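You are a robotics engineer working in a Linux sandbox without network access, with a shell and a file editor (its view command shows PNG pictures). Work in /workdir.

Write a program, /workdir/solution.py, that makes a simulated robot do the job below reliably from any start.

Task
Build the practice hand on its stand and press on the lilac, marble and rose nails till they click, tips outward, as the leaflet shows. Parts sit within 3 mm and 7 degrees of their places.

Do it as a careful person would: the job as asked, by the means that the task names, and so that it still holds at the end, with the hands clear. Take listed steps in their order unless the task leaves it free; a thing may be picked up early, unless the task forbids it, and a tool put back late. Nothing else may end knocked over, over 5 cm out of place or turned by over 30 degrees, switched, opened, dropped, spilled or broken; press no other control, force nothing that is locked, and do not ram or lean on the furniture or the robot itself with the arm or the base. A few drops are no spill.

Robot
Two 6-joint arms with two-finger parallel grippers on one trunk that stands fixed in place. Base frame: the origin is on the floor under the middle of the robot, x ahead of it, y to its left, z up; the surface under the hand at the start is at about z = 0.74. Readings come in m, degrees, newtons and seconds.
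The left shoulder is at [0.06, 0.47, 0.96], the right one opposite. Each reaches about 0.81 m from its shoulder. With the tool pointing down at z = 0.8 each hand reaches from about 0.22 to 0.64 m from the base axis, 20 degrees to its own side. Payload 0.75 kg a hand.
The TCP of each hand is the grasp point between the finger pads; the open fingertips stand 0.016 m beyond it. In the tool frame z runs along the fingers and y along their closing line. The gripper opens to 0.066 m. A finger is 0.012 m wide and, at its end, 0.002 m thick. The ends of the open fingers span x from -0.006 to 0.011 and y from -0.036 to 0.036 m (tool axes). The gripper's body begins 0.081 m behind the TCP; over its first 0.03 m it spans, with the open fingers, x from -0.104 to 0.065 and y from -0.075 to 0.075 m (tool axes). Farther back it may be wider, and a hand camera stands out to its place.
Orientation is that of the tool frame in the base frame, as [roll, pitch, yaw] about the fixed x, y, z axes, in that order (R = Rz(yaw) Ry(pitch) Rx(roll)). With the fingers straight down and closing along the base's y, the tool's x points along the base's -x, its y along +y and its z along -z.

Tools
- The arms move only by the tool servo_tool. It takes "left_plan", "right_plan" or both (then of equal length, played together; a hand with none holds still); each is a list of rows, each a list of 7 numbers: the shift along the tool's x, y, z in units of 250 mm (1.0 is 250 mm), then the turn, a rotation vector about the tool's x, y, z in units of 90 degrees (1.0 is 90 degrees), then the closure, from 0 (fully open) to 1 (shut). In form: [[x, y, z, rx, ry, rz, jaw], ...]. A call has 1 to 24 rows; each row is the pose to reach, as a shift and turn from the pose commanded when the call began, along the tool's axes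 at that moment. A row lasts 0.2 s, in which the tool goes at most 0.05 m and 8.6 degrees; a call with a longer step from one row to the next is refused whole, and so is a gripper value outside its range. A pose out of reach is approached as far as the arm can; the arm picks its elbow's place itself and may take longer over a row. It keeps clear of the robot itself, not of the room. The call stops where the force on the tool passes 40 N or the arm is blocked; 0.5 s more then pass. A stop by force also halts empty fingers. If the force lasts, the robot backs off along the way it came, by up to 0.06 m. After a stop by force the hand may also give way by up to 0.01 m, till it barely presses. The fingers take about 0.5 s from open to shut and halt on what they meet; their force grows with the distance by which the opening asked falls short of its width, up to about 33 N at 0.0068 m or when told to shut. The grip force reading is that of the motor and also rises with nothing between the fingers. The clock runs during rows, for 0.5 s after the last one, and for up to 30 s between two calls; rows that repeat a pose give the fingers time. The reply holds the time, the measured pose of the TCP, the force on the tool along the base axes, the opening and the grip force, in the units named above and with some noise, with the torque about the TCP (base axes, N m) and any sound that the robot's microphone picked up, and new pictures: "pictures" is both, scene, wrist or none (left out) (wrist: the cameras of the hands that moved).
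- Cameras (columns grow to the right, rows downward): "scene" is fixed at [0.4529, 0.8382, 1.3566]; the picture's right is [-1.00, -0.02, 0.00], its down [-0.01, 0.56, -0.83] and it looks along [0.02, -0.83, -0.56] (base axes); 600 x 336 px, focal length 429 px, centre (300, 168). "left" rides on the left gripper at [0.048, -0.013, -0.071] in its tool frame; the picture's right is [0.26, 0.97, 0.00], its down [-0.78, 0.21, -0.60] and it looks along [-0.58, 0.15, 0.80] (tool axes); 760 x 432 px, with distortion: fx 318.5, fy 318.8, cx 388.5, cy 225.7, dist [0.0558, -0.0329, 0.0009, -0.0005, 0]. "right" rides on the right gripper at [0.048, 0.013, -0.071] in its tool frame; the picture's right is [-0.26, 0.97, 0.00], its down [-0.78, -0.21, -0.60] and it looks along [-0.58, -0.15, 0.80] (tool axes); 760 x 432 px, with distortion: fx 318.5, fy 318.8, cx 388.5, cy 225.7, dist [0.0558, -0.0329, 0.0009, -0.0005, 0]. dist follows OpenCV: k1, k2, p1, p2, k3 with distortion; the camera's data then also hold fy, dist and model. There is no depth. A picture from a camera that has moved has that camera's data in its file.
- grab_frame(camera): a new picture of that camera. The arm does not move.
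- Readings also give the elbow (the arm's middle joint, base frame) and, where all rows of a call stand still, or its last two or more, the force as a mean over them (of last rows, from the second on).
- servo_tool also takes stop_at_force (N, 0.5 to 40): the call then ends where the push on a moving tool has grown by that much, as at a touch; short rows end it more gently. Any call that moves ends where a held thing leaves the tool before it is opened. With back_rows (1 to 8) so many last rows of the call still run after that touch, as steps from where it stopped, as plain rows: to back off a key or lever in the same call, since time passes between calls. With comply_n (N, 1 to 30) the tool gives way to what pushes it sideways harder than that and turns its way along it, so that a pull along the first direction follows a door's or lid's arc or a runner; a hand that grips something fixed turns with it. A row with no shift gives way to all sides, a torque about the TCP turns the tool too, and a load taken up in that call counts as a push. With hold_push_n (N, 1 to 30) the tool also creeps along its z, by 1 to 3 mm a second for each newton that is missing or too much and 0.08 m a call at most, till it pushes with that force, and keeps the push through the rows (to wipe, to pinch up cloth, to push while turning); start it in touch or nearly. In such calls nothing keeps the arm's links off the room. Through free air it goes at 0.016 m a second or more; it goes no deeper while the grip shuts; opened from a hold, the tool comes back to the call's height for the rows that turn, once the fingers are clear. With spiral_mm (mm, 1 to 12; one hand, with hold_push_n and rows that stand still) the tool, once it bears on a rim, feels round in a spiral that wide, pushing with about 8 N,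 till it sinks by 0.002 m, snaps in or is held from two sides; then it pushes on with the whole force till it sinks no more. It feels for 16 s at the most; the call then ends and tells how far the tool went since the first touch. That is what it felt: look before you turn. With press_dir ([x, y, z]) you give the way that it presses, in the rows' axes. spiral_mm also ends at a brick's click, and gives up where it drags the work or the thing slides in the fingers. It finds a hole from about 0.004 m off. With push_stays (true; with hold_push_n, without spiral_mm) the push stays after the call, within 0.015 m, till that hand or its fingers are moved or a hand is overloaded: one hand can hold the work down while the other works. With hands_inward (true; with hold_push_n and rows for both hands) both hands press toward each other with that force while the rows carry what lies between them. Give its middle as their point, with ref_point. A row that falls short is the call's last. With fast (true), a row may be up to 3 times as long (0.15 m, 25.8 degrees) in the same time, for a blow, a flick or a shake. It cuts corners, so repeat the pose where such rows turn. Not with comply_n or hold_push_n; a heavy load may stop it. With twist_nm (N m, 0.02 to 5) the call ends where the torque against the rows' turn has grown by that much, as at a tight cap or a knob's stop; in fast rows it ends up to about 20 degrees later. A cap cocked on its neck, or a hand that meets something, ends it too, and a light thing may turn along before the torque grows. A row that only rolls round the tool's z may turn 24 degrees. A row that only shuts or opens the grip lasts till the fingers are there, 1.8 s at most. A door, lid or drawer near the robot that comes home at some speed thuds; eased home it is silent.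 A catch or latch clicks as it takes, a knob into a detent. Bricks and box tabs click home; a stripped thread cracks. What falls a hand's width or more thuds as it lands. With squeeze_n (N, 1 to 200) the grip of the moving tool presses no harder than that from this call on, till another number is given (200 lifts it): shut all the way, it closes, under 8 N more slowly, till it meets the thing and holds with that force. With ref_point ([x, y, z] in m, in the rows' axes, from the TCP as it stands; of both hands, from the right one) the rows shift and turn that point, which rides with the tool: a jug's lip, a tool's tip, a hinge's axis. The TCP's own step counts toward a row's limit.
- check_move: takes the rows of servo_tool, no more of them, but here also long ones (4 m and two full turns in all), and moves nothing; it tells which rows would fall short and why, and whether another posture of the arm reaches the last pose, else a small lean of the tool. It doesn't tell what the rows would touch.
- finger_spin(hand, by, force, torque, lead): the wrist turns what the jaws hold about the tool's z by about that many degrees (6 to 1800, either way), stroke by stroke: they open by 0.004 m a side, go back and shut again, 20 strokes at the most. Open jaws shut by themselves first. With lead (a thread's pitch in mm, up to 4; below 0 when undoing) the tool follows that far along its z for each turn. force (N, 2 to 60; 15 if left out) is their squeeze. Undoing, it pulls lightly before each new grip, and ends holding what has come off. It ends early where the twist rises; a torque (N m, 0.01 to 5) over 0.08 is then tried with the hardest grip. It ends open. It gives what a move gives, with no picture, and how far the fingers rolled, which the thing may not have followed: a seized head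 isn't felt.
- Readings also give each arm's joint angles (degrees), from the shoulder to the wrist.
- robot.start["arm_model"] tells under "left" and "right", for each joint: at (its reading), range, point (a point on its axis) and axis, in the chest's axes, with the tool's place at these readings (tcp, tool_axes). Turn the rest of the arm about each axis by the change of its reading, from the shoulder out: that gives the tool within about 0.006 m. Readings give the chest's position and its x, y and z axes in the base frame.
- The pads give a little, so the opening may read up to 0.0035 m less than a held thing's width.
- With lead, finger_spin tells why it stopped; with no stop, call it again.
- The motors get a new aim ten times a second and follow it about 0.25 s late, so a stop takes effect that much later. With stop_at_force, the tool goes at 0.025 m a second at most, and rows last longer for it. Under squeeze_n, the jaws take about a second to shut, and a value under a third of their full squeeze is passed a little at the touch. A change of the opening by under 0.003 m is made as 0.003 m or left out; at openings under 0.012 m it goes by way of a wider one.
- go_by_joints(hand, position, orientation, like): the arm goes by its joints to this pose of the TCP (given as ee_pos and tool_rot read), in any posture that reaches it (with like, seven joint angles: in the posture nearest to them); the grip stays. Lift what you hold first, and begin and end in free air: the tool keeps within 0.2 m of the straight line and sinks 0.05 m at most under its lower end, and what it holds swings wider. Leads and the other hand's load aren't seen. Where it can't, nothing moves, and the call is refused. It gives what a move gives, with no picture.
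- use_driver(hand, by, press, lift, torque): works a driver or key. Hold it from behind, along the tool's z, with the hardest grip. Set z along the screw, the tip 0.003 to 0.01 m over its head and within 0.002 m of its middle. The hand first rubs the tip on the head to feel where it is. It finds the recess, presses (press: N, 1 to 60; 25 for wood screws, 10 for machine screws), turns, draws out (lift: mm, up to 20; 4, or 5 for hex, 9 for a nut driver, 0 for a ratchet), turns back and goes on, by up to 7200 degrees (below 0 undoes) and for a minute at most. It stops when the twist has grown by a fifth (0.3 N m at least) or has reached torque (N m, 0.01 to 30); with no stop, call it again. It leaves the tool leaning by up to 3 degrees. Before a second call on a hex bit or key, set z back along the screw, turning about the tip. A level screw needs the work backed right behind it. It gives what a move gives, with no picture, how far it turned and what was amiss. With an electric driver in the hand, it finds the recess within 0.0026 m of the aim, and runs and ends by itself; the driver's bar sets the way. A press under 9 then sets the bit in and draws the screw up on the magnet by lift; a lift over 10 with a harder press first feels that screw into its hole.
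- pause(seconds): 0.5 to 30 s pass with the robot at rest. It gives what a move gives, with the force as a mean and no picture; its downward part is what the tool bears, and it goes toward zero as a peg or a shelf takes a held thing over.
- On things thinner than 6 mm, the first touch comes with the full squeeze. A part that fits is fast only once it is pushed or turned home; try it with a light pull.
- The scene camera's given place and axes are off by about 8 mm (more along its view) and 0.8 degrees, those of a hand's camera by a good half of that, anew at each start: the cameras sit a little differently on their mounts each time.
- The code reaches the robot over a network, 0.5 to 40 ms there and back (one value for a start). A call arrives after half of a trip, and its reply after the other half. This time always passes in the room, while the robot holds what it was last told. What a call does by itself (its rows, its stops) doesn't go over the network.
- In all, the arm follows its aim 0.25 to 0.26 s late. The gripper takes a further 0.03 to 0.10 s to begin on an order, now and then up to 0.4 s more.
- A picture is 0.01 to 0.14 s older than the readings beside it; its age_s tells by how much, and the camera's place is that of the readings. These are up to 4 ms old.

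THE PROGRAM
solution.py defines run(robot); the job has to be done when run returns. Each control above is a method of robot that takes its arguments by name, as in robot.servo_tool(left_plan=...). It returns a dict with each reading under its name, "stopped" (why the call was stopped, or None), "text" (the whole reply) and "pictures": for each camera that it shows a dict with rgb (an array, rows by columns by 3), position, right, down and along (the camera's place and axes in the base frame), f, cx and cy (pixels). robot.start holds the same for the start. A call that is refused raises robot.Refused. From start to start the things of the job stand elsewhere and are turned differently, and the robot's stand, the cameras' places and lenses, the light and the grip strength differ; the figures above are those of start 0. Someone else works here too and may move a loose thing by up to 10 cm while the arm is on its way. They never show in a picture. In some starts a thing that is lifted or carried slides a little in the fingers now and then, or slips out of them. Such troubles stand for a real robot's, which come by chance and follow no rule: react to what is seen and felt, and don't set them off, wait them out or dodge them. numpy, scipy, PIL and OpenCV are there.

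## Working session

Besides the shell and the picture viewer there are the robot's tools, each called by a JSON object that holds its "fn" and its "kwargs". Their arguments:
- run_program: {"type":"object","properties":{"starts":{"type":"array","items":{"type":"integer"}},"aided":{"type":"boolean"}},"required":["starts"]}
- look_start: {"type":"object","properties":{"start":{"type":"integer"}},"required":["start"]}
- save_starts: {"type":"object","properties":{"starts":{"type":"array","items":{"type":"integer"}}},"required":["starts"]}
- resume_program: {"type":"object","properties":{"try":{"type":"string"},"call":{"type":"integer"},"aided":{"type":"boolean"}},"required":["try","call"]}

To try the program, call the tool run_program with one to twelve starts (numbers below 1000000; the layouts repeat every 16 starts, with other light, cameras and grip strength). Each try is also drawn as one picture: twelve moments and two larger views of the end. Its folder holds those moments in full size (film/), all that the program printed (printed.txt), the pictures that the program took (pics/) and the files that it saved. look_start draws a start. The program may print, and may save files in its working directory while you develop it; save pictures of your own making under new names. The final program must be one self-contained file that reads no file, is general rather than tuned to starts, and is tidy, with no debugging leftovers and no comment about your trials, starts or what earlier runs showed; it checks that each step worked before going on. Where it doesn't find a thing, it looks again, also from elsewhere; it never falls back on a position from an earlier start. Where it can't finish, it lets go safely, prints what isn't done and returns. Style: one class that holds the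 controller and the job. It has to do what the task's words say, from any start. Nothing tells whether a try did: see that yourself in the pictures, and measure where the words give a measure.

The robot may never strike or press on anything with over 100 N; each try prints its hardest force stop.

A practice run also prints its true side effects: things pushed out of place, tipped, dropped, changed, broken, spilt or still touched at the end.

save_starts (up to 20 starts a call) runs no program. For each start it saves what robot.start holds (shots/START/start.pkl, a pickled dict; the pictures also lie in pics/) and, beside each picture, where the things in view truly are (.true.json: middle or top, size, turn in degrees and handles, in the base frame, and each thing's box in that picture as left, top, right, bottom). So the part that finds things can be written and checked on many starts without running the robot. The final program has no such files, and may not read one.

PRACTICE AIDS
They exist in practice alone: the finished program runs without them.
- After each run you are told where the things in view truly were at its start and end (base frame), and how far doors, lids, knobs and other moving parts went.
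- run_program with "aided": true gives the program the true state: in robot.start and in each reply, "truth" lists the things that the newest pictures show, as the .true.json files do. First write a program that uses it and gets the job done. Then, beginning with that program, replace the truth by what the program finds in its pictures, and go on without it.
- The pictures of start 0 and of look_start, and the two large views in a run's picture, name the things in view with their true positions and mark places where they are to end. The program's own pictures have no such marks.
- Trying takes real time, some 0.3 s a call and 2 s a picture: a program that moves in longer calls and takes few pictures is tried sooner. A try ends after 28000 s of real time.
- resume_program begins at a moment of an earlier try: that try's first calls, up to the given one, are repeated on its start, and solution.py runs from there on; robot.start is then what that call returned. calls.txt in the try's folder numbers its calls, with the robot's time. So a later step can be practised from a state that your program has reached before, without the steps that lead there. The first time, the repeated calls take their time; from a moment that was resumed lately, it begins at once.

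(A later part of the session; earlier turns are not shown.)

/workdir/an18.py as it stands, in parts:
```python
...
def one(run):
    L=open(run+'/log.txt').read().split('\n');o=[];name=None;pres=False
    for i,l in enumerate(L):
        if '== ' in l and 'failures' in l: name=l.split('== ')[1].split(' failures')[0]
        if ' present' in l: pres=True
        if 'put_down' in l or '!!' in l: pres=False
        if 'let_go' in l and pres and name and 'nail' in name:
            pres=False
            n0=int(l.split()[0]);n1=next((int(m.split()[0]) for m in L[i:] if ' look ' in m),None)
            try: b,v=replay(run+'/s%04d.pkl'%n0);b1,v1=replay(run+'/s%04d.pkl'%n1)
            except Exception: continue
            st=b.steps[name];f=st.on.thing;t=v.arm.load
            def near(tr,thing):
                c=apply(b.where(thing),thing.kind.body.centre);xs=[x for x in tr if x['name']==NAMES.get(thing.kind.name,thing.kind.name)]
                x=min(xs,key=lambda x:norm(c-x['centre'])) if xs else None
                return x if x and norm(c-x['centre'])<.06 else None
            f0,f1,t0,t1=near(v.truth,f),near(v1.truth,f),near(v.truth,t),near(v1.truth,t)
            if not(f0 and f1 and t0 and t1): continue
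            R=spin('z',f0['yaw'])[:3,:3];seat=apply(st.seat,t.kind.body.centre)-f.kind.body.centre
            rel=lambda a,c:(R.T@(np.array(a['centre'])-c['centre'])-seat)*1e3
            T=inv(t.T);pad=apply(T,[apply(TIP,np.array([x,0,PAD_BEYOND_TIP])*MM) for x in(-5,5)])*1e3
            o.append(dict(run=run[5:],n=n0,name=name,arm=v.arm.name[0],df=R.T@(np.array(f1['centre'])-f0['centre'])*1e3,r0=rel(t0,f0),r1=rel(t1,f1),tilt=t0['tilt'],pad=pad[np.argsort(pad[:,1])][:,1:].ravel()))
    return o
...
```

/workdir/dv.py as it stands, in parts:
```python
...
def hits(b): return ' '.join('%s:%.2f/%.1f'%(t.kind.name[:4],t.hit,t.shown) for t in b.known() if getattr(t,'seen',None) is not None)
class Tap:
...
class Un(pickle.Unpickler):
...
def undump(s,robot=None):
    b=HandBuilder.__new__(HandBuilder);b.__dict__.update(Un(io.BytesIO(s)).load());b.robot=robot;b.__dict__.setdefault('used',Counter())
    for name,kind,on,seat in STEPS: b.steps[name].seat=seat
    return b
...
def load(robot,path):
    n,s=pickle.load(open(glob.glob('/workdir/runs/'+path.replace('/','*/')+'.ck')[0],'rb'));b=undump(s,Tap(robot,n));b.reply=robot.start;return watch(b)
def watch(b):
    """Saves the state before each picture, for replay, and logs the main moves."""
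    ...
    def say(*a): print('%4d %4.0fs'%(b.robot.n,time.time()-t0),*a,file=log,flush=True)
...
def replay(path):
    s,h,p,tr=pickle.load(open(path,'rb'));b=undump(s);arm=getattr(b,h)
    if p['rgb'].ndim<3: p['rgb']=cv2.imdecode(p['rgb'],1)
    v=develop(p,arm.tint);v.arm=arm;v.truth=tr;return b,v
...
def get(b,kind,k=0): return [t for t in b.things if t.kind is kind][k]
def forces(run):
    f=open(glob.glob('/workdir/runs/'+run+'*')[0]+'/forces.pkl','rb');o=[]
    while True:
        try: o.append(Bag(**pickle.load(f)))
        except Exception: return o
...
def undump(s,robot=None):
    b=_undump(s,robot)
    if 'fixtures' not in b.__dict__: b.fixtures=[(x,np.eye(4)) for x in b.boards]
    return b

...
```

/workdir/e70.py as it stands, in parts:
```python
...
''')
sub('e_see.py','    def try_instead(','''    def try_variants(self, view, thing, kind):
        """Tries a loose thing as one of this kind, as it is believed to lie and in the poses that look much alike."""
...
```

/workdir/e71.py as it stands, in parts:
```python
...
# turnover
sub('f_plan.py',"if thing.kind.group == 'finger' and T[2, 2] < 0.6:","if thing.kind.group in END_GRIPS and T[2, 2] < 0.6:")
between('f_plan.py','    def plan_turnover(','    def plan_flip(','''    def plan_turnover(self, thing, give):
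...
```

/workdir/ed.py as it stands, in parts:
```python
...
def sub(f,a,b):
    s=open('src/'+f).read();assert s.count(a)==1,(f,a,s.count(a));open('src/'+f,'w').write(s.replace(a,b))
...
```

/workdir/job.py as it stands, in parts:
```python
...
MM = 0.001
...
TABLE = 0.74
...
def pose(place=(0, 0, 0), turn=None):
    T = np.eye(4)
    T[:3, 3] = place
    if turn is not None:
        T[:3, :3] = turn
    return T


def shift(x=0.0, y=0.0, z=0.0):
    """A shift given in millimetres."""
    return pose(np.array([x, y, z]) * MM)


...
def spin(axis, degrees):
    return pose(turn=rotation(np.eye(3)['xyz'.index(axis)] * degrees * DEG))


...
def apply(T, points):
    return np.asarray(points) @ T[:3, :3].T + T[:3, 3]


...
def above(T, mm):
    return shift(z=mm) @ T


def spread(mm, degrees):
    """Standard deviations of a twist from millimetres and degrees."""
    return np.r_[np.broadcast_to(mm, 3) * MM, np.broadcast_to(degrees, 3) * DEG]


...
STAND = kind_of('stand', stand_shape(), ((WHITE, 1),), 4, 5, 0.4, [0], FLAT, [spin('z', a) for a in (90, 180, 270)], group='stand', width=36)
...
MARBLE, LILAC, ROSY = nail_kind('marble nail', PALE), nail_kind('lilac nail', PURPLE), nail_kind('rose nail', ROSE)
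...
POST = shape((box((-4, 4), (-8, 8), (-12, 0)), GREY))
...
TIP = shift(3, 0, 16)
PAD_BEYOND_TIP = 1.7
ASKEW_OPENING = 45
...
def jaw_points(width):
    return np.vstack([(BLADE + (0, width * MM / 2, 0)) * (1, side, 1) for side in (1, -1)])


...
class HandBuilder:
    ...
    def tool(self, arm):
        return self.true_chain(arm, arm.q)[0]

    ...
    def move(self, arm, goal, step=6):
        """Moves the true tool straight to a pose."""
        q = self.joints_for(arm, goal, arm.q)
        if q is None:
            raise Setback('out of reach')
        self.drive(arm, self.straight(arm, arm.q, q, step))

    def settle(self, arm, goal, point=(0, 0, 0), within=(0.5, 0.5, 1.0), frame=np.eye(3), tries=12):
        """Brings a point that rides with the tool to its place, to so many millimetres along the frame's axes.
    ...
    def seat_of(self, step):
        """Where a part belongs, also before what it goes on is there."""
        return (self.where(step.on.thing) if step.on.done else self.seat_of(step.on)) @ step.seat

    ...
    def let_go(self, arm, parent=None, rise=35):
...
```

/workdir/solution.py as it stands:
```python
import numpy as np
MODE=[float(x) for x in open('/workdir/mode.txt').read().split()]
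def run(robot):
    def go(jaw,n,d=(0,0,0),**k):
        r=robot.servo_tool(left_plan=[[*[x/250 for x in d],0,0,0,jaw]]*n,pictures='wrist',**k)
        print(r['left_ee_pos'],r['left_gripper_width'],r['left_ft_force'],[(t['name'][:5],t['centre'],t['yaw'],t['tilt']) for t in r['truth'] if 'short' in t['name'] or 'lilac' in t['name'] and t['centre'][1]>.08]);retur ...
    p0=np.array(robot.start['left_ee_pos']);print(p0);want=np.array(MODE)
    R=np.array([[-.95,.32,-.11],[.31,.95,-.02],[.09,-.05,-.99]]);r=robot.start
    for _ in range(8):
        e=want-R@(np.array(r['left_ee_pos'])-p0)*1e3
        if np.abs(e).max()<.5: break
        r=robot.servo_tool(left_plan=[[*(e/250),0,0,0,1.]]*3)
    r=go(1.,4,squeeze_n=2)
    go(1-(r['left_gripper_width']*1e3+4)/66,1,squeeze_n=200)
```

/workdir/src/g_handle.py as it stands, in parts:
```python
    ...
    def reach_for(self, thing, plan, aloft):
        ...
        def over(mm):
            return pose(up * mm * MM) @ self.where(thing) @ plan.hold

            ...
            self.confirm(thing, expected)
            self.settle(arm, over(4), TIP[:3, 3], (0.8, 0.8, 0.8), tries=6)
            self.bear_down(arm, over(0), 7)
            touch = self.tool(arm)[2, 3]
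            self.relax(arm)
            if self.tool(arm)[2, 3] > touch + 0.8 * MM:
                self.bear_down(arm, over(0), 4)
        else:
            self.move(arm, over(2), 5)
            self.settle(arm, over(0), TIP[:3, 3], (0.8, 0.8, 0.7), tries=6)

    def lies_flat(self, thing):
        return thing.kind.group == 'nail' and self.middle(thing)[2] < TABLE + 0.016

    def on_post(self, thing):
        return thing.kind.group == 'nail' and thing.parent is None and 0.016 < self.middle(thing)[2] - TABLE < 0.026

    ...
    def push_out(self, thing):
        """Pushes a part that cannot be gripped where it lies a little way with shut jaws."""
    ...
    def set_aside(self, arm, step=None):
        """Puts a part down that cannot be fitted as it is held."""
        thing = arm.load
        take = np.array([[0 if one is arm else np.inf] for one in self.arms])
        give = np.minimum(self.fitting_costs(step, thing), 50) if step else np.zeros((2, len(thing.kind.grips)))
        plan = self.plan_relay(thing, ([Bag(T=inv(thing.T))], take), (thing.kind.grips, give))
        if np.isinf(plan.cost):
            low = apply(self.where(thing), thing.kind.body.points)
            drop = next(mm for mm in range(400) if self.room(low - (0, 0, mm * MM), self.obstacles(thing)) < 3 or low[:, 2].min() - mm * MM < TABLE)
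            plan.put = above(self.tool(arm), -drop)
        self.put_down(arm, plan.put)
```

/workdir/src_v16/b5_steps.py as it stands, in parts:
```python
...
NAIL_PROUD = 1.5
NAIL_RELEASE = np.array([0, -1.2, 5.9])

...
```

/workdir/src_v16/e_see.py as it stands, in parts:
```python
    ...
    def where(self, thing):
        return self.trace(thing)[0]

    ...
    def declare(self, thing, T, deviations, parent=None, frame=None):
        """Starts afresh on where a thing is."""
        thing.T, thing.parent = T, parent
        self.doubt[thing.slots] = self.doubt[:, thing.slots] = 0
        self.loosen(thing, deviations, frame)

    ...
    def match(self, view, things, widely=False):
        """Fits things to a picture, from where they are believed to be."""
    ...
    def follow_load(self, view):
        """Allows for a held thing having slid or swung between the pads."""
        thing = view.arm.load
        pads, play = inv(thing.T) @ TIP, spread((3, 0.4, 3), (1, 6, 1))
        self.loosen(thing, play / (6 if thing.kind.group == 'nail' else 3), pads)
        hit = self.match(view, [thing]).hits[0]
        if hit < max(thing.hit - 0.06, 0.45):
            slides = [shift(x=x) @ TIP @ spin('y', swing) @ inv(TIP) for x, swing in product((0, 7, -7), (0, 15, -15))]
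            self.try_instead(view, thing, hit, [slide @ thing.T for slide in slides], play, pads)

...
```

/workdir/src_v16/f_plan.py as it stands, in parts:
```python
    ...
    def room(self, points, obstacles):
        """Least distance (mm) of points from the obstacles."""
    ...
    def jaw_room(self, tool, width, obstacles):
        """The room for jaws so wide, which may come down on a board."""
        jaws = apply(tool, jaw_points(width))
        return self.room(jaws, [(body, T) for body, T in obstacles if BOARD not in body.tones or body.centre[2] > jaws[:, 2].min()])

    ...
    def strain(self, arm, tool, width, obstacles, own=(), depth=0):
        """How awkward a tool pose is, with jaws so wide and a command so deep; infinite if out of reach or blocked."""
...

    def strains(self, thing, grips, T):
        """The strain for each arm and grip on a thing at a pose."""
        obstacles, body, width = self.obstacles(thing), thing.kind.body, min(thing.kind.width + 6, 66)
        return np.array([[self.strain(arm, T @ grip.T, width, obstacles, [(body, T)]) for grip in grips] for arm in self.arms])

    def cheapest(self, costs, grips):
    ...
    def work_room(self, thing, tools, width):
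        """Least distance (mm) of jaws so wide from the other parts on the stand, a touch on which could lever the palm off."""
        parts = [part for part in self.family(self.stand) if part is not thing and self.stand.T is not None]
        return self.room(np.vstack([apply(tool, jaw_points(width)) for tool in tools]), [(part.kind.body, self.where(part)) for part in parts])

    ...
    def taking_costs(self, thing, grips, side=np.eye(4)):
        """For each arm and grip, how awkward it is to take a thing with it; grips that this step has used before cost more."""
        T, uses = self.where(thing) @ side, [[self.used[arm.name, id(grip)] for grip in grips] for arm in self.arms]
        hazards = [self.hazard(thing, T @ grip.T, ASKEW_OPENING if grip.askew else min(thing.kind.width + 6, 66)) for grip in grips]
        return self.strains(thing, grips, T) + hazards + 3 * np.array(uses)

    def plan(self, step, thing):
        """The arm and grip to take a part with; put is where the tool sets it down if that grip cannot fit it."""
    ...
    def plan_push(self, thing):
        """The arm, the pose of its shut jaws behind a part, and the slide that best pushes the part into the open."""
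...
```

```bash
cd /workdir && python - <<'E'
from ed import *
sub('e_see.py',"""        hit = self.match(view, [thing]).hits[0]
        if hit < max(thing.hit - 0.06, 0.45):
""","""        fit = self.match(view, [thing])
        # a nail of which little outline shows fits many poses, so a somewhat worse fit says nothing
        hit, telling = fit.hits[0], thing.kind.group != 'nail' or fit.rims[0].shown > 0.6
        if hit < 0.45 or telling and hit < thing.hit - 0.06:
""")
sub('b5_steps.py',"NAIL_RELEASE = np.array([0, -1.2, 5.9])","NAIL_RELEASE = np.array([0, -0.8, 5.8])")
sub('f_plan.py',"""    def strains(self, thing, grips, T):
        \"\"\"The strain for each arm and grip on a thing at a pose.\"\"\"
        obstacles, body, width = self.obstacles(thing), thing.kind.body, min(thing.kind.width + 6, 66)
        return np.array([[self.strain(arm, T @ grip.T, width, obstacles, [(body, T)]) for grip in grips] for arm in self.arms])
""","""    def least_opening(self, thing, grip):
        return ASKEW_OPENING if grip.askew else min(thing.kind.width + 6, 66)

    def strains(self, thing, grips, T):
        \"\"\"The strain for each arm and grip on a thing at a pose.\"\"\"
        obstacles, own = self.obstacles(thing), [(thing.kind.body, T)]
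        return np.array([[self.strain(arm, T @ grip.T, self.least_opening(thing, grip), obstacles, own) for grip in grips] for arm in self.arms])
""")
sub('f_plan.py',"ASKEW_OPENING if grip.askew else min(thing.kind.width + 6, 66)) for grip in grips]\n        return self.strains","self.least_opening(thing, grip)) for grip in grips]\n        return self.strains")
E
grep -n "strains(" src/*.py; grep -n "fixtures" src/*.py; grep -n "def board\|BOARD" src/*.py | head; sed -n '/def plan_push/,/^$/p' src/f_plan.py | head -3; ./build.sh
cat > t20.py <<'E'
from dv import *
n,s=pickle.load(open('runs/096_start202/little_nail.ck','rb'))
for dx,dy,yaw in [(-116,68,-130),(-114,60,-90),(-118,64,-170),(-116,50,-40),(-122,68,-130),(-113,66,0)]:
    b=undump(s);st=b.steps['little nail'];t=[x for x in b.things if x.kind is LILAC and x.parent is None][0]
    c=apply(b.where(b.stand),STAND.body.centre);T=pose((c[0]+dx*MM,c[1]+dy*MM,TABLE))@spin('z',yaw);b.declare(t,T,spread(1,2));b.used.clear()
    t0=time.time();p=b.plan(st,t)
    print(dx,dy,yaw,'room %.1f'%b.room(apply(T,t.kind.body.points),b.obstacles(t)),'cost %.0f'%p.cost,p.arm.name,'askew',p.grip.askew,'lean %.0f'%np.degrees(np.arccos(-p.hold[2,2])),'put',p.put is not None,'jaw room %.1f'%b.jaw_room(T@p.hold,b.least_opening(t,p.grip),b.obstacles(t)),'work %.1f'%b.work_room(t,[above(T@p.hold,m) for m in (0,8,16,28)],b.least_opening(t,p.grip)),end=' | ')
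    q=b.plan_push(t);print('push %.0f'%q.cost,getattr(q,'slide',np.zeros(3))*1e3,'%.0fs'%(time.time()-t0))
E
python t20.py
```

```text
src/f_plan.py:51:    def strains(self, thing, grips, T):
src/f_plan.py:67:        costs = np.array([np.inf if grip.askew else grip.cost + grip.crowding for grip in grips]) + self.strains(thing, grips, seat)
src/f_plan.py:87:        return self.strains(thing, grips, T) + hazards + 3 * np.array(uses)
src/h_job.py:58:        costs = sum(self.strains(self.stand, grips, at) for at in (T, pose(move) @ T)) + [grip.cost for grip in grips]
src/c_head.py:44:        self.fixtures = []
src/e_see.py:318:                self.fixtures.append((shape((prism(corners, TABLE / MM, TABLE / MM + 6), BOARD)), np.eye(4)))
src/f_plan.py:23:        return self.fixtures + [(POST_WITH_NAIL if self.on_post(thing) else thing.kind.body, self.where(thing))
src/g_handle.py:182:            self.fixtures.append((POST, self.where(thing)))
src/h_job.py:27:        self.fixtures += [(POST, self.where(thing)) for thing in self.known() if self.on_post(thing)]
src/b1_shapes.py:3:SKIN, WHITE, BOARD, PURPLE, ROSE, PALE, WOOD, GREY, DARK, HIDDEN = range(10)
src/b2_pictures.py:55:        BOARD: expit((v - u - 0.07) / 0.03) * expit((0.03 - u) / 0.02),
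src/b2_pictures.py:284:    return np.array([ends * cv2.erode(free.astype(np.uint8), np.ones((7, 5), np.uint8)), free * (sample(view.maps[BOARD], pixels) - 0.3)])
src/e_see.py:318:                self.fixtures.append((shape((prism(corners, TABLE / MM, TABLE / MM + 6), BOARD)), np.eye(4)))
src/f_plan.py:18:        return self.room(jaws, [(body, T) for body, T in obstacles if BOARD not in body.tones or body.centre[2] > jaws[:, 2].min()])
    def plan_push(self, thing):
        """The arm, the pose of its shut jaws behind a part, and the slide that best pushes the part into the open."""
        obstacles, middle = self.obstacles(thing), self.middle(thing)
-116 68 -130 room 2.2 cost 53 left askew True lean 24 put True jaw room 3.9 work 3.0 | push 7 [-26.8 -15.5   0. ] 5s
-114 60 -90 room 0.0 cost 69 left askew True lean 32 put True jaw room -0.7 work 3.8 | push 11 [-17.5  30.3   0. ] 5s
-118 64 -170 room 8.7 cost 22 left askew False lean 8 put False jaw room -0.0 work 3.1 | push 3 [-30.3 -17.5   0. ] 3s
-116 50 -40 room 2.9 cost inf left askew False lean 48 put False jaw room -5.3 work -5.3 | push 10 [-17.5  30.3   0. ] 5s
-122 68 -130 room 8.2 cost 10 left askew False lean 8 put False jaw room 2.2 work 10.7 | push 3 [-30.3 -17.5   0. ] 2s
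-113 66 0 room 5.1 cost inf left askew False lean 48 put False jaw room -3.2 work 12.4 | push 6 [-31.   0.   0.] 4s
```

```bash
cd /workdir && python - <<'E'
from ed import *
sub('g_handle.py',"""            self.move(arm, over(2), 5)
            self.settle(arm, over(0), TIP[:3, 3], (0.8, 0.8, 0.7), tries=6)

""","""            lift = self.lift_over_boards(over(0), arm.width + 8)
            self.move(arm, over(lift + 2), 5)
            if self.settle(arm, over(lift), TIP[:3, 3], (0.8, 0.8, 0.7), tries=6) and lift:
                self.move(arm, above(self.tool(arm), 1), 3)

    def lift_over_boards(self, tool, width):
        \"\"\"How much higher (mm) the jaws have to stay not to bear on a board, which they would flick away as they slide off its edge.\"\"\"
        boards = [(body, T) for body, T in self.fixtures if body is not POST]
        pads = apply(tool @ shift(z=PAD_BEYOND_TIP), jaw_points(width))
        return next((mm for mm in np.arange(0, 4, 0.5) if self.room(pads + (0, 0, mm * MM), boards) > -0.5), 4)

""")
sub('g_handle.py',"""    def on_post(self, thing):""","""    def hemmed_in(self, thing):
        \"\"\"Whether a nail lies on the table close to something, from where it can well be pushed into the open.\"\"\"
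        points = apply(self.where(thing), thing.kind.body.points)
        return (thing.kind.group == 'nail' and points[:, 2].min() < TABLE + 3 * MM
                and self.room(points, self.obstacles(thing)) < 12 and self.plan_push(thing).cost < 20)

    def on_post(self, thing):""")
sub('h_job.py',"""            if np.isinf(plan.cost):
                self.push_out(thing)""","""            if np.isinf(plan.cost) or plan.cost + 3 * step.failures > 20 and self.hemmed_in(thing):
                self.push_out(thing)""")
E
./build.sh; grep -n "RELAY_COST =\|^POST" src/*.py
cat > t21.py <<'E'
from dv import *
for run in sorted(glob.glob('runs/09[56]_*')):
    o=[]
    for l in open(run+'/log.txt'):
        if ' grasp ' in l and 'stand' not in l:
            n=int(l.split()[0]);fs=[f for f in sorted(glob.glob(run+'/s*.pkl')) if int(f[-8:-4])>n][:2]
            c=[c for c in F if c.n>int(fs[1][-8:-4]) and c.who[-2]=='grasp'][0] if (F:=globals().setdefault(run,None) or globals().__setitem__(run,forces(run[5:])) or globals()[run]) else None
            b,v=replay(fs[1]);k=b.lift_over_boards(c.tool,c.w+22)
            if k: o.append('%s@%d:%.1f'%(l.split()[3],n,k))
    print(run[5:],*o)
E
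timeout 200 python t21.py
```

```text
src/b3_kinds.py:37:POST = shape((box((-4, 4), (-8, 8), (-12, 0)), GREY))
src/b3_kinds.py:38:POST_WITH_NAIL = shape((box((-9, 9), (-15, 15), (-12, 6)), GREY))
src/c_head.py:14:RELAY_COST = 8
095_start185
095_start186
095_start187
095_start189
095_start190
095_start191
095_start192 medium@171:1.5
095_start193
095_start194 long@125:2.5 in@128:2.5 long@138:2.5
095_start195
095_start196Traceback (most recent call last):
  File "/workdir/t21.py", line 7, in <module>
    c=[c for c in F if c.n>int(fs[1][-8:-4]) and c.who[-2]=='grasp'][0] if (F:=globals().setdefault(run,None) or globals().__setitem__(run,forces(run[5:])) or globals()[run]) else None
      ~~~~~~~~~~~~~~~~~~~~~~~~~~~~~~~~~~~~~~~~~~~~~~~~~~~~~~~~~~~~~~^^^
IndexError: list index out of range
```

```bash
cd /workdir && cp -r src src_v17 && cat > devdrop.py <<'E'
import sys; sys.path.insert(0,'/workdir')
from dv import *
DROP={234:('little nail',15),239:('little nail',18),235:('index nail',15),227:('ring nail',16)}
def run(robot):
    b=watch(HandBuilder(Tap(robot)));drop=DROP.get(int(os.getcwd().split('start')[1]));let_go=b.let_go;done=[]
    def let_go2(arm,parent=None,rise=35):
        if drop and not done and parent is not None and b.now.name==drop[0]:
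            done.append(1);b.say('FORCED DROP');T=arm.load.T.copy();off=b.seat_of(b.now)[:3,1]*-drop[1]*MM
            b.move(arm,pose(off)@b.tool(arm),3);arm.load.T=inv(b.tool(arm))@pose(-off)@b.tool(arm)@T
        return let_go(arm,parent,rise)
    b.let_go=let_go2;b.run()
E
cp devdrop.py solution.py; rm -rf runs/093_* runs/094_*
```

```text
(no output)
```

{"fn": "run_program", "kwargs": {"starts": [224,240,226,234,250,235,223,239,227,228,233,222], "aided": true}}

```text
start 224: the program ran to its end; ended at 1571 s after 766 calls; force stops 0; side effects: none; picture: runs/104_start224/film.png
truly, at the start (base frame, m): hand stand middle [0.452, 0.057, 0.759], turned -85.0 degrees; purple cradle bar middle [0.325, 0.247, 0.756], turned 74.0 degrees; practice palm middle [0.491, 0.302, 0.758], turned -57.0 degrees; long practice finger middle [0.432, -0.09, 0.754], turned -90.0 degrees; practice thumb middle [0.446, -0.13, 0.755], turned -90.0 degrees; medium practice finger middle [0.437, -0.17, 0.754], turned -90.0 degrees; short practice finger middle [0.445, -0.21, 0.754], turned -90.0 degrees; medium practice finger middle [0.402, -0.284, 0.748], turned 91.0 degrees; marble nail middle [0.322, -0.09, 0.76], turned -90.0 degrees; lilac nail middle [0.322, -0.13, 0.76], turned -90.0 degrees; rose nail middle [0.322, -0.17, 0.76], turned -90.0 degrees; marble nail middle [0.322, -0.21, 0.76], turned -90.0 degrees; lilac nail middle [0.322, -0.25, 0.76], turned -90.0 degrees; finger board middle [0.395, -0.17, 0.749], turned -90.0 degrees; palm board middle [0.416, 0.277, 0.743], turned -89.0 degrees
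truly, at the end (base frame, m): hand stand middle [0.453, 0.057, 0.759], turned -85.0 degrees; purple cradle bar middle [0.386, 0.06, 0.76], turned -85.0 degrees; practice palm middle [0.48, 0.064, 0.776], turned -85.0 degrees; long practice finger middle [0.383, 0.044, 0.775], turned -76.0 degrees; practice thumb middle [0.455, 0.005, 0.775], turned -33.0 degrees; medium practice finger middle [0.397, 0.02, 0.775], turned -65.0 degrees; short practice finger middle [0.398, 0.1, 0.775], turned -105.0 degrees; medium practice finger middle [0.385, 0.074, 0.775], turned -91.0 degrees; marble nail middle [0.338, 0.033, 0.78], turned -76.0 degrees; lilac nail middle [0.359, 0.002, 0.78], turned -65.0 degrees; rose nail middle [0.437, -0.023, 0.78], turned -34.0 degrees; marble nail middle [0.343, 0.074, 0.78], turned -90.0 degrees; lilac nail middle [0.365, 0.109, 0.781], turned -105.0 degrees; palm board middle [0.416, 0.277, 0.743], turned -89.0 degrees; finger board middle [0.395, -0.17, 0.749], turned -90.0 degrees
little finger: the little finger does not sit in its place
The hand is built and all five nails have clicked.

start 240: the program ran to its end; ended at 1517 s after 755 calls; force stops 0; side effects: none; picture: runs/104_start240/film.png
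truly, at the start (base frame, m): hand stand middle [0.452, 0.057, 0.759], turned -85.0 degrees; purple cradle bar middle [0.325, 0.247, 0.756], turned 74.0 degrees; practice palm middle [0.491, 0.302, 0.758], turned -57.0 degrees; long practice finger middle [0.432, -0.09, 0.754], turned -90.0 degrees; practice thumb middle [0.446, -0.13, 0.755], turned -90.0 degrees; medium practice finger middle [0.437, -0.17, 0.754], turned -90.0 degrees; short practice finger middle [0.445, -0.21, 0.754], turned -90.0 degrees; medium practice finger middle [0.402, -0.284, 0.748], turned 91.0 degrees; marble nail middle [0.322, -0.09, 0.76], turned -90.0 degrees; lilac nail middle [0.322, -0.13, 0.76], turned -90.0 degrees; rose nail middle [0.322, -0.17, 0.76], turned -90.0 degrees; marble nail middle [0.322, -0.21, 0.76], turned -90.0 degrees; lilac nail middle [0.322, -0.25, 0.76], turned -90.0 degrees; finger board middle [0.395, -0.17, 0.749], turned -90.0 degrees; palm board middle [0.416, 0.277, 0.743], turned -89.0 degrees
truly, at the end (base frame, m): hand stand middle [0.453, 0.058, 0.759], turned -85.0 degrees; purple cradle bar middle [0.387, 0.061, 0.76], turned -85.0 degrees; practice palm middle [0.48, 0.064, 0.776], turned -84.0 degrees; long practice finger middle [0.384, 0.047, 0.775], turned -79.0 degrees; practice thumb middle [0.455, 0.006, 0.775], turned -33.0 degrees; medium practice finger middle [0.398, 0.021, 0.775], turned -64.0 degrees; short practice finger middle [0.397, 0.101, 0.775], turned -104.0 degrees; medium practice finger middle [0.386, 0.075, 0.775], turned -90.0 degrees; marble nail middle [0.338, 0.038, 0.78], turned -77.0 degrees; lilac nail middle [0.361, 0.002, 0.78], turned -65.0 degrees; rose nail middle [0.437, -0.022, 0.78], turned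 -33.0 degrees; marble nail middle [0.344, 0.075, 0.78], turned -94.0 degrees; lilac nail middle [0.364, 0.109, 0.781], turned -106.0 degrees; palm board middle [0.416, 0.277, 0.743], turned -89.0 degrees; finger board middle [0.395, -0.17, 0.749], turned -90.0 degrees
The hand is built and all five nails have clicked.

start 226: the program ran to its end; ended at 2604 s after 1196 calls; force stops 1, the hardest at 42 N; side effects: none; picture: runs/104_start226/film.png
truly, at the start (base frame, m): hand stand middle [0.55, 0.071, 0.759], turned -92.0 degrees; purple cradle bar middle [0.384, 0.28, 0.753], turned -105.0 degrees; practice palm middle [0.539, 0.276, 0.758], turned 76.0 degrees; long practice finger middle [0.517, -0.045, 0.748], turned 148.0 degrees; practice thumb middle [0.546, -0.13, 0.755], turned -90.0 degrees; medium practice finger middle [0.537, -0.17, 0.754], turned -90.0 degrees; short practice finger middle [0.652, -0.221, 0.748], turned 4.0 degrees; medium practice finger middle [0.524, -0.209, 0.754], turned -77.0 degrees; marble nail middle [0.422, -0.09, 0.76], turned -90.0 degrees; lilac nail middle [0.422, -0.13, 0.76], turned -90.0 degrees; rose nail middle [0.422, -0.17, 0.76], turned -90.0 degrees; marble nail middle [0.422, -0.21, 0.76], turned -90.0 degrees; lilac nail middle [0.422, -0.25, 0.76], turned -90.0 degrees; finger board middle [0.495, -0.17, 0.749], turned -90.0 degrees; palm board middle [0.52, 0.303, 0.743], turned -108.0 degrees
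truly, at the end (base frame, m): hand stand middle [0.508, 0.095, 0.759], turned -92.0 degrees; purple cradle bar middle [0.443, 0.108, 0.76], turned -92.0 degrees; practice palm middle [0.536, 0.099, 0.776], turned -93.0 degrees; long practice finger middle [0.437, 0.095, 0.775], turned -86.0 degrees; practice thumb middle [0.503, 0.043, 0.775], turned -40.0 degrees; medium practice finger middle [0.449, 0.067, 0.775], turned -71.0 degrees; short practice finger middle [0.46, 0.146, 0.775], turned -113.0 degrees; medium practice finger middle [0.444, 0.124, 0.775], turned -101.0 degrees; marble nail middle [0.391, 0.092, 0.78], turned -86.0 degrees; lilac nail middle [0.41, 0.053, 0.78], turned -71.0 degrees; rose nail middle [0.482, 0.018, 0.78], turned -40.0 degrees; marble nail middle [0.403, 0.132, 0.78], turned -102.0 degrees; lilac nail middle [0.429, 0.16, 0.781], turned -114.0 degrees; palm board middle [0.52, 0.302, 0.743], turned -108.0 degrees; finger board middle [0.495, -0.17, 0.749], turned -90.0 degrees
middle finger: the long finger is not where it was
little nail: the left hand was stopped
little nail: the left hand finds nothing to press on
little nail: the lilac nail is not where it was
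little nail: the lilac nail could not be gripped as it lay
little nail: the lilac nail could not be gripped as it lay
little nail: the lilac nail slipped out
little nail: the lilac nail slipped out
The hand is built and all five nails have clicked.

start 234: the program ran to its end; ended at 1769 s after 845 calls; force stops 0; side effects: none; picture: runs/104_start234/film.png
truly, at the start (base frame, m): hand stand middle [0.443, 0.072, 0.759], turned -90.0 degrees; purple cradle bar middle [0.283, 0.195, 0.754], turned 81.0 degrees; practice palm middle [0.467, 0.245, 0.758], turned 2.0 degrees; long practice finger middle [0.409, -0.076, 0.754], turned -110.0 degrees; practice thumb middle [0.446, -0.13, 0.755], turned -90.0 degrees; medium practice finger middle [0.44, -0.172, 0.754], turned 93.0 degrees; short practice finger middle [0.445, -0.21, 0.754], turned -90.0 degrees; medium practice finger middle [0.437, -0.25, 0.754], turned -90.0 degrees; marble nail middle [0.322, -0.09, 0.76], turned -90.0 degrees; lilac nail middle [0.322, -0.13, 0.76], turned -90.0 degrees; rose nail middle [0.322, -0.17, 0.76], turned -90.0 degrees; marble nail middle [0.322, -0.21, 0.76], turned -90.0 degrees; lilac nail middle [0.322, -0.25, 0.76], turned -90.0 degrees; finger board middle [0.395, -0.17, 0.749], turned -90.0 degrees; palm board middle [0.41, 0.275, 0.743], turned -90.0 degrees; leaflet middle [0.741, 0.113, 0.873], turned -98.0 degrees
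truly, at the end (base frame, m): hand stand middle [0.443, 0.072, 0.759], turned -90.0 degrees; purple cradle bar middle [0.377, 0.082, 0.76], turned -89.0 degrees; practice palm middle [0.471, 0.077, 0.776], turned -90.0 degrees; long practice finger middle [0.373, 0.068, 0.775], turned -84.0 degrees; practice thumb middle [0.441, 0.02, 0.775], turned -39.0 degrees; medium practice finger middle [0.385, 0.041, 0.775], turned -70.0 degrees; short practice finger middle [0.391, 0.121, 0.775], turned -111.0 degrees; medium practice finger middle [0.378, 0.096, 0.775], turned -96.0 degrees; marble nail middle [0.326, 0.063, 0.78], turned -85.0 degrees; lilac nail middle [0.345, 0.027, 0.78], turned -69.0 degrees; rose nail middle [0.421, -0.005, 0.78], turned -38.0 degrees; marble nail middle [0.337, 0.1, 0.78], turned -96.0 degrees; lilac nail middle [0.36, 0.133, 0.781], turned -113.0 degrees; palm board middle [0.41, 0.275, 0.743], turned -90.0 degrees; finger board middle [0.395, -0.17, 0.749], turned -90.0 degrees
little nail: the little nail does not sit in its place
little nail: the lilac nail could not be gripped as it lay
The hand is built and all five nails have clicked.

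start 250: the program ran to its end; ended at 1635 s after 790 calls; force stops 0; side effects: none; picture: runs/104_start250/film.png
truly, at the start (base frame, m): hand stand middle [0.443, 0.072, 0.759], turned -90.0 degrees; purple cradle bar middle [0.283, 0.195, 0.754], turned 81.0 degrees; practice palm middle [0.467, 0.245, 0.758], turned 2.0 degrees; long practice finger middle [0.409, -0.076, 0.754], turned -110.0 degrees; practice thumb middle [0.446, -0.13, 0.755], turned -90.0 degrees; medium practice finger middle [0.44, -0.172, 0.754], turned 93.0 degrees; short practice finger middle [0.445, -0.21, 0.754], turned -90.0 degrees; medium practice finger middle [0.437, -0.25, 0.754], turned -90.0 degrees; marble nail middle [0.322, -0.09, 0.76], turned -90.0 degrees; lilac nail middle [0.322, -0.13, 0.76], turned -90.0 degrees; rose nail middle [0.322, -0.17, 0.76], turned -90.0 degrees; marble nail middle [0.322, -0.21, 0.76], turned -90.0 degrees; lilac nail middle [0.322, -0.25, 0.76], turned -90.0 degrees; finger board middle [0.395, -0.17, 0.749], turned -90.0 degrees; palm board middle [0.41, 0.275, 0.743], turned -90.0 degrees
truly, at the end (base frame, m): hand stand middle [0.443, 0.072, 0.759], turned -90.0 degrees; purple cradle bar middle [0.378, 0.081, 0.76], turned -89.0 degrees; practice palm middle [0.471, 0.077, 0.776], turned -90.0 degrees; long practice finger middle [0.372, 0.067, 0.775], turned -83.0 degrees; practice thumb middle [0.44, 0.02, 0.775], turned -39.0 degrees; medium practice finger middle [0.385, 0.041, 0.775], turned -70.0 degrees; short practice finger middle [0.392, 0.122, 0.775], turned -112.0 degrees; medium practice finger middle [0.378, 0.096, 0.775], turned -97.0 degrees; marble nail middle [0.326,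 0.062, 0.78], turned -84.0 degrees; lilac nail middle [0.345, 0.027, 0.78], turned -70.0 degrees; rose nail middle [0.42, -0.005, 0.78], turned -39.0 degrees; marble nail middle [0.337, 0.101, 0.78], turned -96.0 degrees; lilac nail middle [0.36, 0.134, 0.781], turned -111.0 degrees; palm board middle [0.41, 0.275, 0.743], turned -90.0 degrees; finger board middle [0.395, -0.17, 0.749], turned -90.0 degrees
The hand is built and all five nails have clicked.

start 235: the program ran to its end; ended at 1747 s after 840 calls; force stops 0; side effects: none; picture: runs/104_start235/film.png
truly, at the start (base frame, m): hand stand middle [0.519, 0.012, 0.759], turned -95.0 degrees; purple cradle bar middle [0.327, 0.221, 0.756], turned 72.0 degrees; practice palm middle [0.487, 0.257, 0.758], turned 125.0 degrees; long practice finger middle [0.583, -0.231, 0.748], turned -30.0 degrees; practice thumb middle [0.473, -0.125, 0.755], turned -72.0 degrees; medium practice finger middle [0.487, -0.22, 0.754], turned -90.0 degrees; short practice finger middle [0.495, -0.26, 0.754], turned -90.0 degrees; medium practice finger middle [0.461, -0.34, 0.751], turned -125.0 degrees; marble nail middle [0.372, -0.14, 0.76], turned -90.0 degrees; lilac nail middle [0.372, -0.18, 0.76], turned -90.0 degrees; rose nail middle [0.372, -0.22, 0.76], turned -90.0 degrees; marble nail middle [0.372, -0.26, 0.76], turned -90.0 degrees; lilac nail middle [0.372, -0.3, 0.76], turned -90.0 degrees; finger board middle [0.445, -0.22, 0.749], turned -90.0 degrees; palm board middle [0.413, 0.238, 0.743], turned -81.0 degrees
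truly, at the end (base frame, m): hand stand middle [0.463, 0.04, 0.759], turned -96.0 degrees; purple cradle bar middle [0.398, 0.057, 0.76], turned -96.0 degrees; practice palm middle [0.49, 0.042, 0.776], turned -97.0 degrees; long practice finger middle [0.392, 0.044, 0.775], turned -90.0 degrees; practice thumb middle [0.454, -0.011, 0.775], turned -43.0 degrees; medium practice finger middle [0.401, 0.016, 0.775], turned -75.0 degrees; short practice finger middle [0.417, 0.094, 0.775], turned -116.0 degrees; medium practice finger middle [0.399, 0.071, 0.775], turned -102.0 degrees; marble nail middle [0.345, 0.045, 0.78], turned -90.0 degrees; lilac nail middle [0.387, 0.109, 0.781], turned -117.0 degrees; rose nail middle [0.431, -0.035, 0.78], turned -44.0 degrees; marble nail middle [0.358, 0.079, 0.78], turned -102.0 degrees; lilac nail middle [0.361, 0.005, 0.78], turned -77.0 degrees; palm board middle [0.413, 0.238, 0.743], turned -81.0 degrees; finger board middle [0.445, -0.22, 0.749], turned -90.0 degrees
index nail: the index nail does not sit in its place
index nail: the lilac nail is not where it was
The hand is built and all five nails have clicked.

start 223: the program ran to its end; ended at 1673 s after 814 calls; force stops 0; side effects: none; picture: runs/104_start223/film.png
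truly, at the start (base frame, m): hand stand middle [0.479, 0.081, 0.759], turned -93.0 degrees; purple cradle bar middle [0.37, 0.303, 0.756], turned -90.0 degrees; practice palm middle [0.482, 0.302, 0.758], turned -90.0 degrees; long practice finger middle [0.482, -0.09, 0.754], turned -90.0 degrees; practice thumb middle [0.496, -0.13, 0.755], turned -90.0 degrees; medium practice finger middle [0.487, -0.17, 0.754], turned -90.0 degrees; short practice finger middle [0.588, -0.223, 0.748], turned -57.0 degrees; medium practice finger middle [0.487, -0.25, 0.754], turned -90.0 degrees; marble nail middle [0.372, -0.09, 0.76], turned -90.0 degrees; lilac nail middle [0.372, -0.13, 0.76], turned -90.0 degrees; rose nail middle [0.372, -0.17, 0.76], turned -90.0 degrees; marble nail middle [0.372, -0.21, 0.76], turned -90.0 degrees; finger board middle [0.445, -0.17, 0.749], turned -90.0 degrees; palm board middle [0.448, 0.302, 0.743], turned -90.0 degrees; leaflet middle [0.752, 0.121, 0.873], turned -82.0 degrees
truly, at the end (base frame, m): hand stand middle [0.48, 0.081, 0.759], turned -93.0 degrees; purple cradle bar middle [0.415, 0.095, 0.76], turned -93.0 degrees; practice palm middle [0.507, 0.084, 0.776], turned -93.0 degrees; long practice finger middle [0.409, 0.081, 0.775], turned -87.0 degrees; practice thumb middle [0.473, 0.029, 0.775], turned -42.0 degrees; medium practice finger middle [0.42, 0.053, 0.775], turned -73.0 degrees; short practice finger middle [0.431, 0.132, 0.775], turned -113.0 degrees; medium practice finger middle [0.416, 0.109, 0.775], turned -101.0 degrees; marble nail middle [0.363, 0.078, 0.78], turned -88.0 degrees; lilac nail middle [0.38, 0.04, 0.78], turned -73.0 degrees; rose nail middle [0.451, 0.005, 0.78], turned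 -42.0 degrees; marble nail middle [0.375, 0.118, 0.78], turned -101.0 degrees; lilac nail middle [0.4, 0.145, 0.781], turned -115.0 degrees; palm board middle [0.448, 0.302, 0.743], turned -90.0 degrees; finger board middle [0.445, -0.17, 0.749], turned -90.0 degrees
ring finger: the medium finger is not where it was
The hand is built and all five nails have clicked.

start 239: the program ran to its end; ended at 1850 s after 929 calls; force stops 0; side effects: none; picture: runs/104_start239/film.png
truly, at the start (base frame, m): hand stand middle [0.479, 0.081, 0.759], turned -93.0 degrees; purple cradle bar middle [0.37, 0.303, 0.756], turned -90.0 degrees; practice palm middle [0.482, 0.302, 0.758], turned -90.0 degrees; long practice finger middle [0.482, -0.09, 0.754], turned -90.0 degrees; practice thumb middle [0.496, -0.13, 0.755], turned -90.0 degrees; medium practice finger middle [0.487, -0.17, 0.754], turned -90.0 degrees; short practice finger middle [0.588, -0.223, 0.748], turned -57.0 degrees; medium practice finger middle [0.487, -0.25, 0.754], turned -90.0 degrees; marble nail middle [0.372, -0.09, 0.76], turned -90.0 degrees; lilac nail middle [0.372, -0.13, 0.76], turned -90.0 degrees; rose nail middle [0.372, -0.17, 0.76], turned -90.0 degrees; marble nail middle [0.372, -0.21, 0.76], turned -90.0 degrees; lilac nail middle [0.372, -0.25, 0.76], turned -90.0 degrees; finger board middle [0.445, -0.17, 0.749], turned -90.0 degrees; palm board middle [0.448, 0.302, 0.743], turned -90.0 degrees; leaflet middle [0.752, 0.121, 0.873], turned -82.0 degrees
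truly, at the end (base frame, m): hand stand middle [0.48, 0.081, 0.759], turned -93.0 degrees; purple cradle bar middle [0.415, 0.094, 0.76], turned -93.0 degrees; practice palm middle [0.507, 0.083, 0.776], turned -93.0 degrees; long practice finger middle [0.409, 0.08, 0.775], turned -87.0 degrees; practice thumb middle [0.474, 0.029, 0.775], turned -42.0 degrees; medium practice finger middle [0.42, 0.052, 0.775], turned -72.0 degrees; short practice finger middle [0.432, 0.132, 0.775], turned -114.0 degrees; medium practice finger middle [0.415, 0.109, 0.775], turned -101.0 degrees; marble nail middle [0.362, 0.078, 0.78], turned -86.0 degrees; lilac nail middle [0.38, 0.039, 0.78], turned -73.0 degrees; rose nail middle [0.452, 0.005, 0.78], turned -42.0 degrees; marble nail middle [0.374, 0.118, 0.78], turned -102.0 degrees; lilac nail middle [0.401, 0.146, 0.781], turned -113.0 degrees; palm board middle [0.448, 0.302, 0.743], turned -90.0 degrees; finger board middle [0.445, -0.17, 0.749], turned -90.0 degrees
little nail: the little nail does not sit in its place
little nail: the little nail does not sit in its place
The hand is built and all five nails have clicked.

start 227: the program ran to its end; ended at 1969 s after 949 calls; force stops 0; side effects: none; picture: runs/104_start227/film.png
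truly, at the start (base frame, m): hand stand middle [0.476, 0.068, 0.759], turned -87.0 degrees; purple cradle bar middle [0.286, 0.204, 0.754], turned 105.0 degrees; practice palm middle [0.493, 0.277, 0.758], turned -16.0 degrees; long practice finger middle [0.432, -0.09, 0.754], turned -90.0 degrees; practice thumb middle [0.446, -0.13, 0.755], turned -90.0 degrees; medium practice finger middle [0.437, -0.17, 0.754], turned -90.0 degrees; short practice finger middle [0.449, -0.211, 0.754], turned 77.0 degrees; medium practice finger middle [0.433, -0.299, 0.749], turned -53.0 degrees; marble nail middle [0.322, -0.09, 0.76], turned -90.0 degrees; lilac nail middle [0.322, -0.13, 0.76], turned -90.0 degrees; rose nail middle [0.322, -0.17, 0.76], turned -90.0 degrees; marble nail middle [0.322, -0.21, 0.76], turned -90.0 degrees; lilac nail middle [0.322, -0.25, 0.76], turned -90.0 degrees; finger board middle [0.395, -0.17, 0.749], turned -90.0 degrees; palm board middle [0.41, 0.275, 0.743], turned -90.0 degrees; leaflet middle [0.708, 0.04, 0.873], turned -91.0 degrees
truly, at the end (base frame, m): hand stand middle [0.477, 0.068, 0.759], turned -87.0 degrees; purple cradle bar middle [0.41, 0.075, 0.76], turned -87.0 degrees; practice palm middle [0.504, 0.075, 0.776], turned -86.0 degrees; long practice finger middle [0.407, 0.059, 0.775], turned -81.0 degrees; practice thumb middle [0.477, 0.016, 0.775], turned -36.0 degrees; medium practice finger middle [0.422, 0.032, 0.775], turned -65.0 degrees; short practice finger middle [0.423, 0.113, 0.775], turned -108.0 degrees; medium practice finger middle [0.41, 0.088, 0.775], turned -93.0 degrees; marble nail middle [0.361, 0.052, 0.78], turned -81.0 degrees; lilac nail middle [0.384, 0.014, 0.78], turned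 -62.0 degrees; rose nail middle [0.458, -0.01, 0.78], turned -37.0 degrees; marble nail middle [0.369, 0.09, 0.78], turned -94.0 degrees; lilac nail middle [0.391, 0.124, 0.781], turned -108.0 degrees; palm board middle [0.41, 0.275, 0.743], turned -90.0 degrees; finger board middle [0.395, -0.17, 0.749], turned -90.0 degrees
cradle bar: the stand is not where it was
little finger: the short finger is not where it was
ring nail: the ring nail does not sit in its place
The hand is built and all five nails have clicked.

start 228: the program ran to its end; ended at 1858 s after 906 calls; force stops 0; side effects: none; picture: runs/104_start228/film.png
truly, at the start (base frame, m): hand stand middle [0.533, 0.052, 0.759], turned -87.0 degrees; purple cradle bar middle [0.383, 0.266, 0.754], turned 125.0 degrees; practice palm middle [0.591, 0.284, 0.758], turned 144.0 degrees; long practice finger middle [0.501, -0.07, 0.754], turned -90.0 degrees; practice thumb middle [0.546, -0.13, 0.755], turned -90.0 degrees; medium practice finger middle [0.627, -0.169, 0.749], turned 83.0 degrees; short practice finger middle [0.545, -0.21, 0.754], turned -90.0 degrees; medium practice finger middle [0.54, -0.301, 0.748], turned -118.0 degrees; marble nail middle [0.422, -0.09, 0.76], turned -90.0 degrees; lilac nail middle [0.422, -0.13, 0.76], turned -90.0 degrees; rose nail middle [0.422, -0.17, 0.76], turned -90.0 degrees; marble nail middle [0.422, -0.21, 0.76], turned -90.0 degrees; lilac nail middle [0.422, -0.25, 0.76], turned -90.0 degrees; finger board middle [0.495, -0.17, 0.749], turned -90.0 degrees; palm board middle [0.511, 0.281, 0.743], turned -87.0 degrees
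truly, at the end (base frame, m): hand stand middle [0.507, 0.058, 0.759], turned -85.0 degrees; purple cradle bar middle [0.441, 0.062, 0.76], turned -86.0 degrees; practice palm middle [0.534, 0.065, 0.776], turned -85.0 degrees; long practice finger middle [0.438, 0.047, 0.775], turned -78.0 degrees; practice thumb middle [0.509, 0.006, 0.775], turned -33.0 degrees; medium practice finger middle [0.44, 0.077, 0.775], turned -94.0 degrees; short practice finger middle [0.453, 0.102, 0.775], turned -106.0 degrees; medium practice finger middle [0.451, 0.021, 0.775], turned -65.0 degrees; marble nail middle [0.392, 0.037, 0.78], turned -80.0 degrees; lilac nail middle [0.413, 0.004, 0.78], turned -64.0 degrees; rose nail middle [0.491, -0.022, 0.78], turned -34.0 degrees; marble nail middle [0.398, 0.081, 0.78], turned -96.0 degrees; lilac nail middle [0.42, 0.111, 0.781], turned -107.0 degrees; palm board middle [0.511, 0.281, 0.743], turned -87.0 degrees; finger board middle [0.495, -0.17, 0.749], turned -90.0 degrees
cradle bar: the cradle bar did not go in
index finger: the medium finger is not where it was
The hand is built and all five nails have clicked.

start 233: the program ran to its end; ended at 1487 s after 749 calls; force stops 0; side effects: none; picture: runs/104_start233/film.png
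truly, at the start (base frame, m): hand stand middle [0.499, 0.011, 0.759], turned -82.0 degrees; purple cradle bar middle [0.334, 0.222, 0.756], turned -131.0 degrees; practice palm middle [0.502, 0.222, 0.758], turned 3.0 degrees; long practice finger middle [0.482, -0.14, 0.754], turned -90.0 degrees; practice thumb middle [0.496, -0.18, 0.755], turned -90.0 degrees; medium practice finger middle [0.58, -0.246, 0.748], turned 31.0 degrees; short practice finger middle [0.495, -0.26, 0.754], turned -90.0 degrees; medium practice finger middle [0.487, -0.3, 0.754], turned -90.0 degrees; marble nail middle [0.372, -0.14, 0.76], turned -90.0 degrees; lilac nail middle [0.372, -0.18, 0.76], turned -90.0 degrees; rose nail middle [0.372, -0.22, 0.76], turned -90.0 degrees; marble nail middle [0.372, -0.26, 0.76], turned -90.0 degrees; lilac nail middle [0.372, -0.3, 0.76], turned -90.0 degrees; finger board middle [0.445, -0.22, 0.749], turned -90.0 degrees; palm board middle [0.425, 0.225, 0.743], turned -97.0 degrees
truly, at the end (base frame, m): hand stand middle [0.455, 0.035, 0.759], turned -83.0 degrees; purple cradle bar middle [0.388, 0.037, 0.76], turned -83.0 degrees; practice palm middle [0.482, 0.043, 0.776], turned -83.0 degrees; long practice finger middle [0.386, 0.022, 0.775], turned -77.0 degrees; practice thumb middle [0.46, -0.016, 0.775], turned -31.0 degrees; medium practice finger middle [0.387, 0.051, 0.775], turned -89.0 degrees; short practice finger middle [0.398, 0.076, 0.775], turned -101.0 degrees; medium practice finger middle [0.401, -0.003, 0.775], turned -61.0 degrees; marble nail middle [0.34, 0.012, 0.78], turned -75.0 degrees; lilac nail middle [0.365, -0.024, 0.78], turned -62.0 degrees; rose nail middle [0.443, -0.044, 0.78], turned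 -33.0 degrees; marble nail middle [0.345, 0.05, 0.78], turned -90.0 degrees; lilac nail middle [0.365, 0.083, 0.781], turned -102.0 degrees; palm board middle [0.424, 0.226, 0.743], turned -96.0 degrees; finger board middle [0.445, -0.22, 0.749], turned -90.0 degrees
The hand is built and all five nails have clicked.

start 222: the program ran to its end; ended at 1576 s after 760 calls; force stops 0; side effects: none; picture: runs/104_start222/film.png
truly, at the start (base frame, m): hand stand middle [0.509, 0.003, 0.759], turned -85.0 degrees; purple cradle bar middle [0.326, 0.15, 0.755], turned 72.0 degrees; practice palm middle [0.484, 0.202, 0.758], turned -149.0 degrees; long practice finger middle [0.482, -0.14, 0.754], turned -90.0 degrees; practice thumb middle [0.447, -0.2, 0.755], turned -126.0 degrees; medium practice finger middle [0.58, -0.19, 0.748], turned 178.0 degrees; short practice finger middle [0.495, -0.26, 0.754], turned -90.0 degrees; medium practice finger middle [0.487, -0.3, 0.754], turned -90.0 degrees; marble nail middle [0.372, -0.14, 0.76], turned -90.0 degrees; lilac nail middle [0.372, -0.18, 0.76], turned -90.0 degrees; rose nail middle [0.372, -0.22, 0.76], turned -90.0 degrees; marble nail middle [0.372, -0.26, 0.76], turned -90.0 degrees; lilac nail middle [0.372, -0.3, 0.76], turned -90.0 degrees; finger board middle [0.445, -0.22, 0.749], turned -90.0 degrees; palm board middle [0.438, 0.224, 0.743], turned -105.0 degrees
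truly, at the end (base frame, m): hand stand middle [0.466, 0.028, 0.759], turned -83.0 degrees; purple cradle bar middle [0.4, 0.03, 0.76], turned -83.0 degrees; practice palm middle [0.493, 0.036, 0.776], turned -82.0 degrees; long practice finger middle [0.398, 0.014, 0.775], turned -75.0 degrees; practice thumb middle [0.471, -0.024, 0.775], turned -31.0 degrees; medium practice finger middle [0.398, 0.044, 0.775], turned -91.0 degrees; short practice finger middle [0.41, 0.069, 0.775], turned -103.0 degrees; medium practice finger middle [0.412, -0.011, 0.775], turned -63.0 degrees; marble nail middle [0.353, 0.002, 0.78], turned -77.0 degrees; lilac nail middle [0.375, -0.03, 0.78], turned -64.0 degrees; rose nail middle [0.454, -0.052, 0.78], turned -32.0 degrees; marble nail middle [0.357, 0.045, 0.78], turned -90.0 degrees; lilac nail middle [0.377, 0.077, 0.781], turned -102.0 degrees; palm board middle [0.435, 0.23, 0.743], turned -104.0 degrees; finger board middle [0.445, -0.22, 0.749], turned -90.0 degrees
middle finger: the long finger is not where it was
The hand is built and all five nails have clicked.
```

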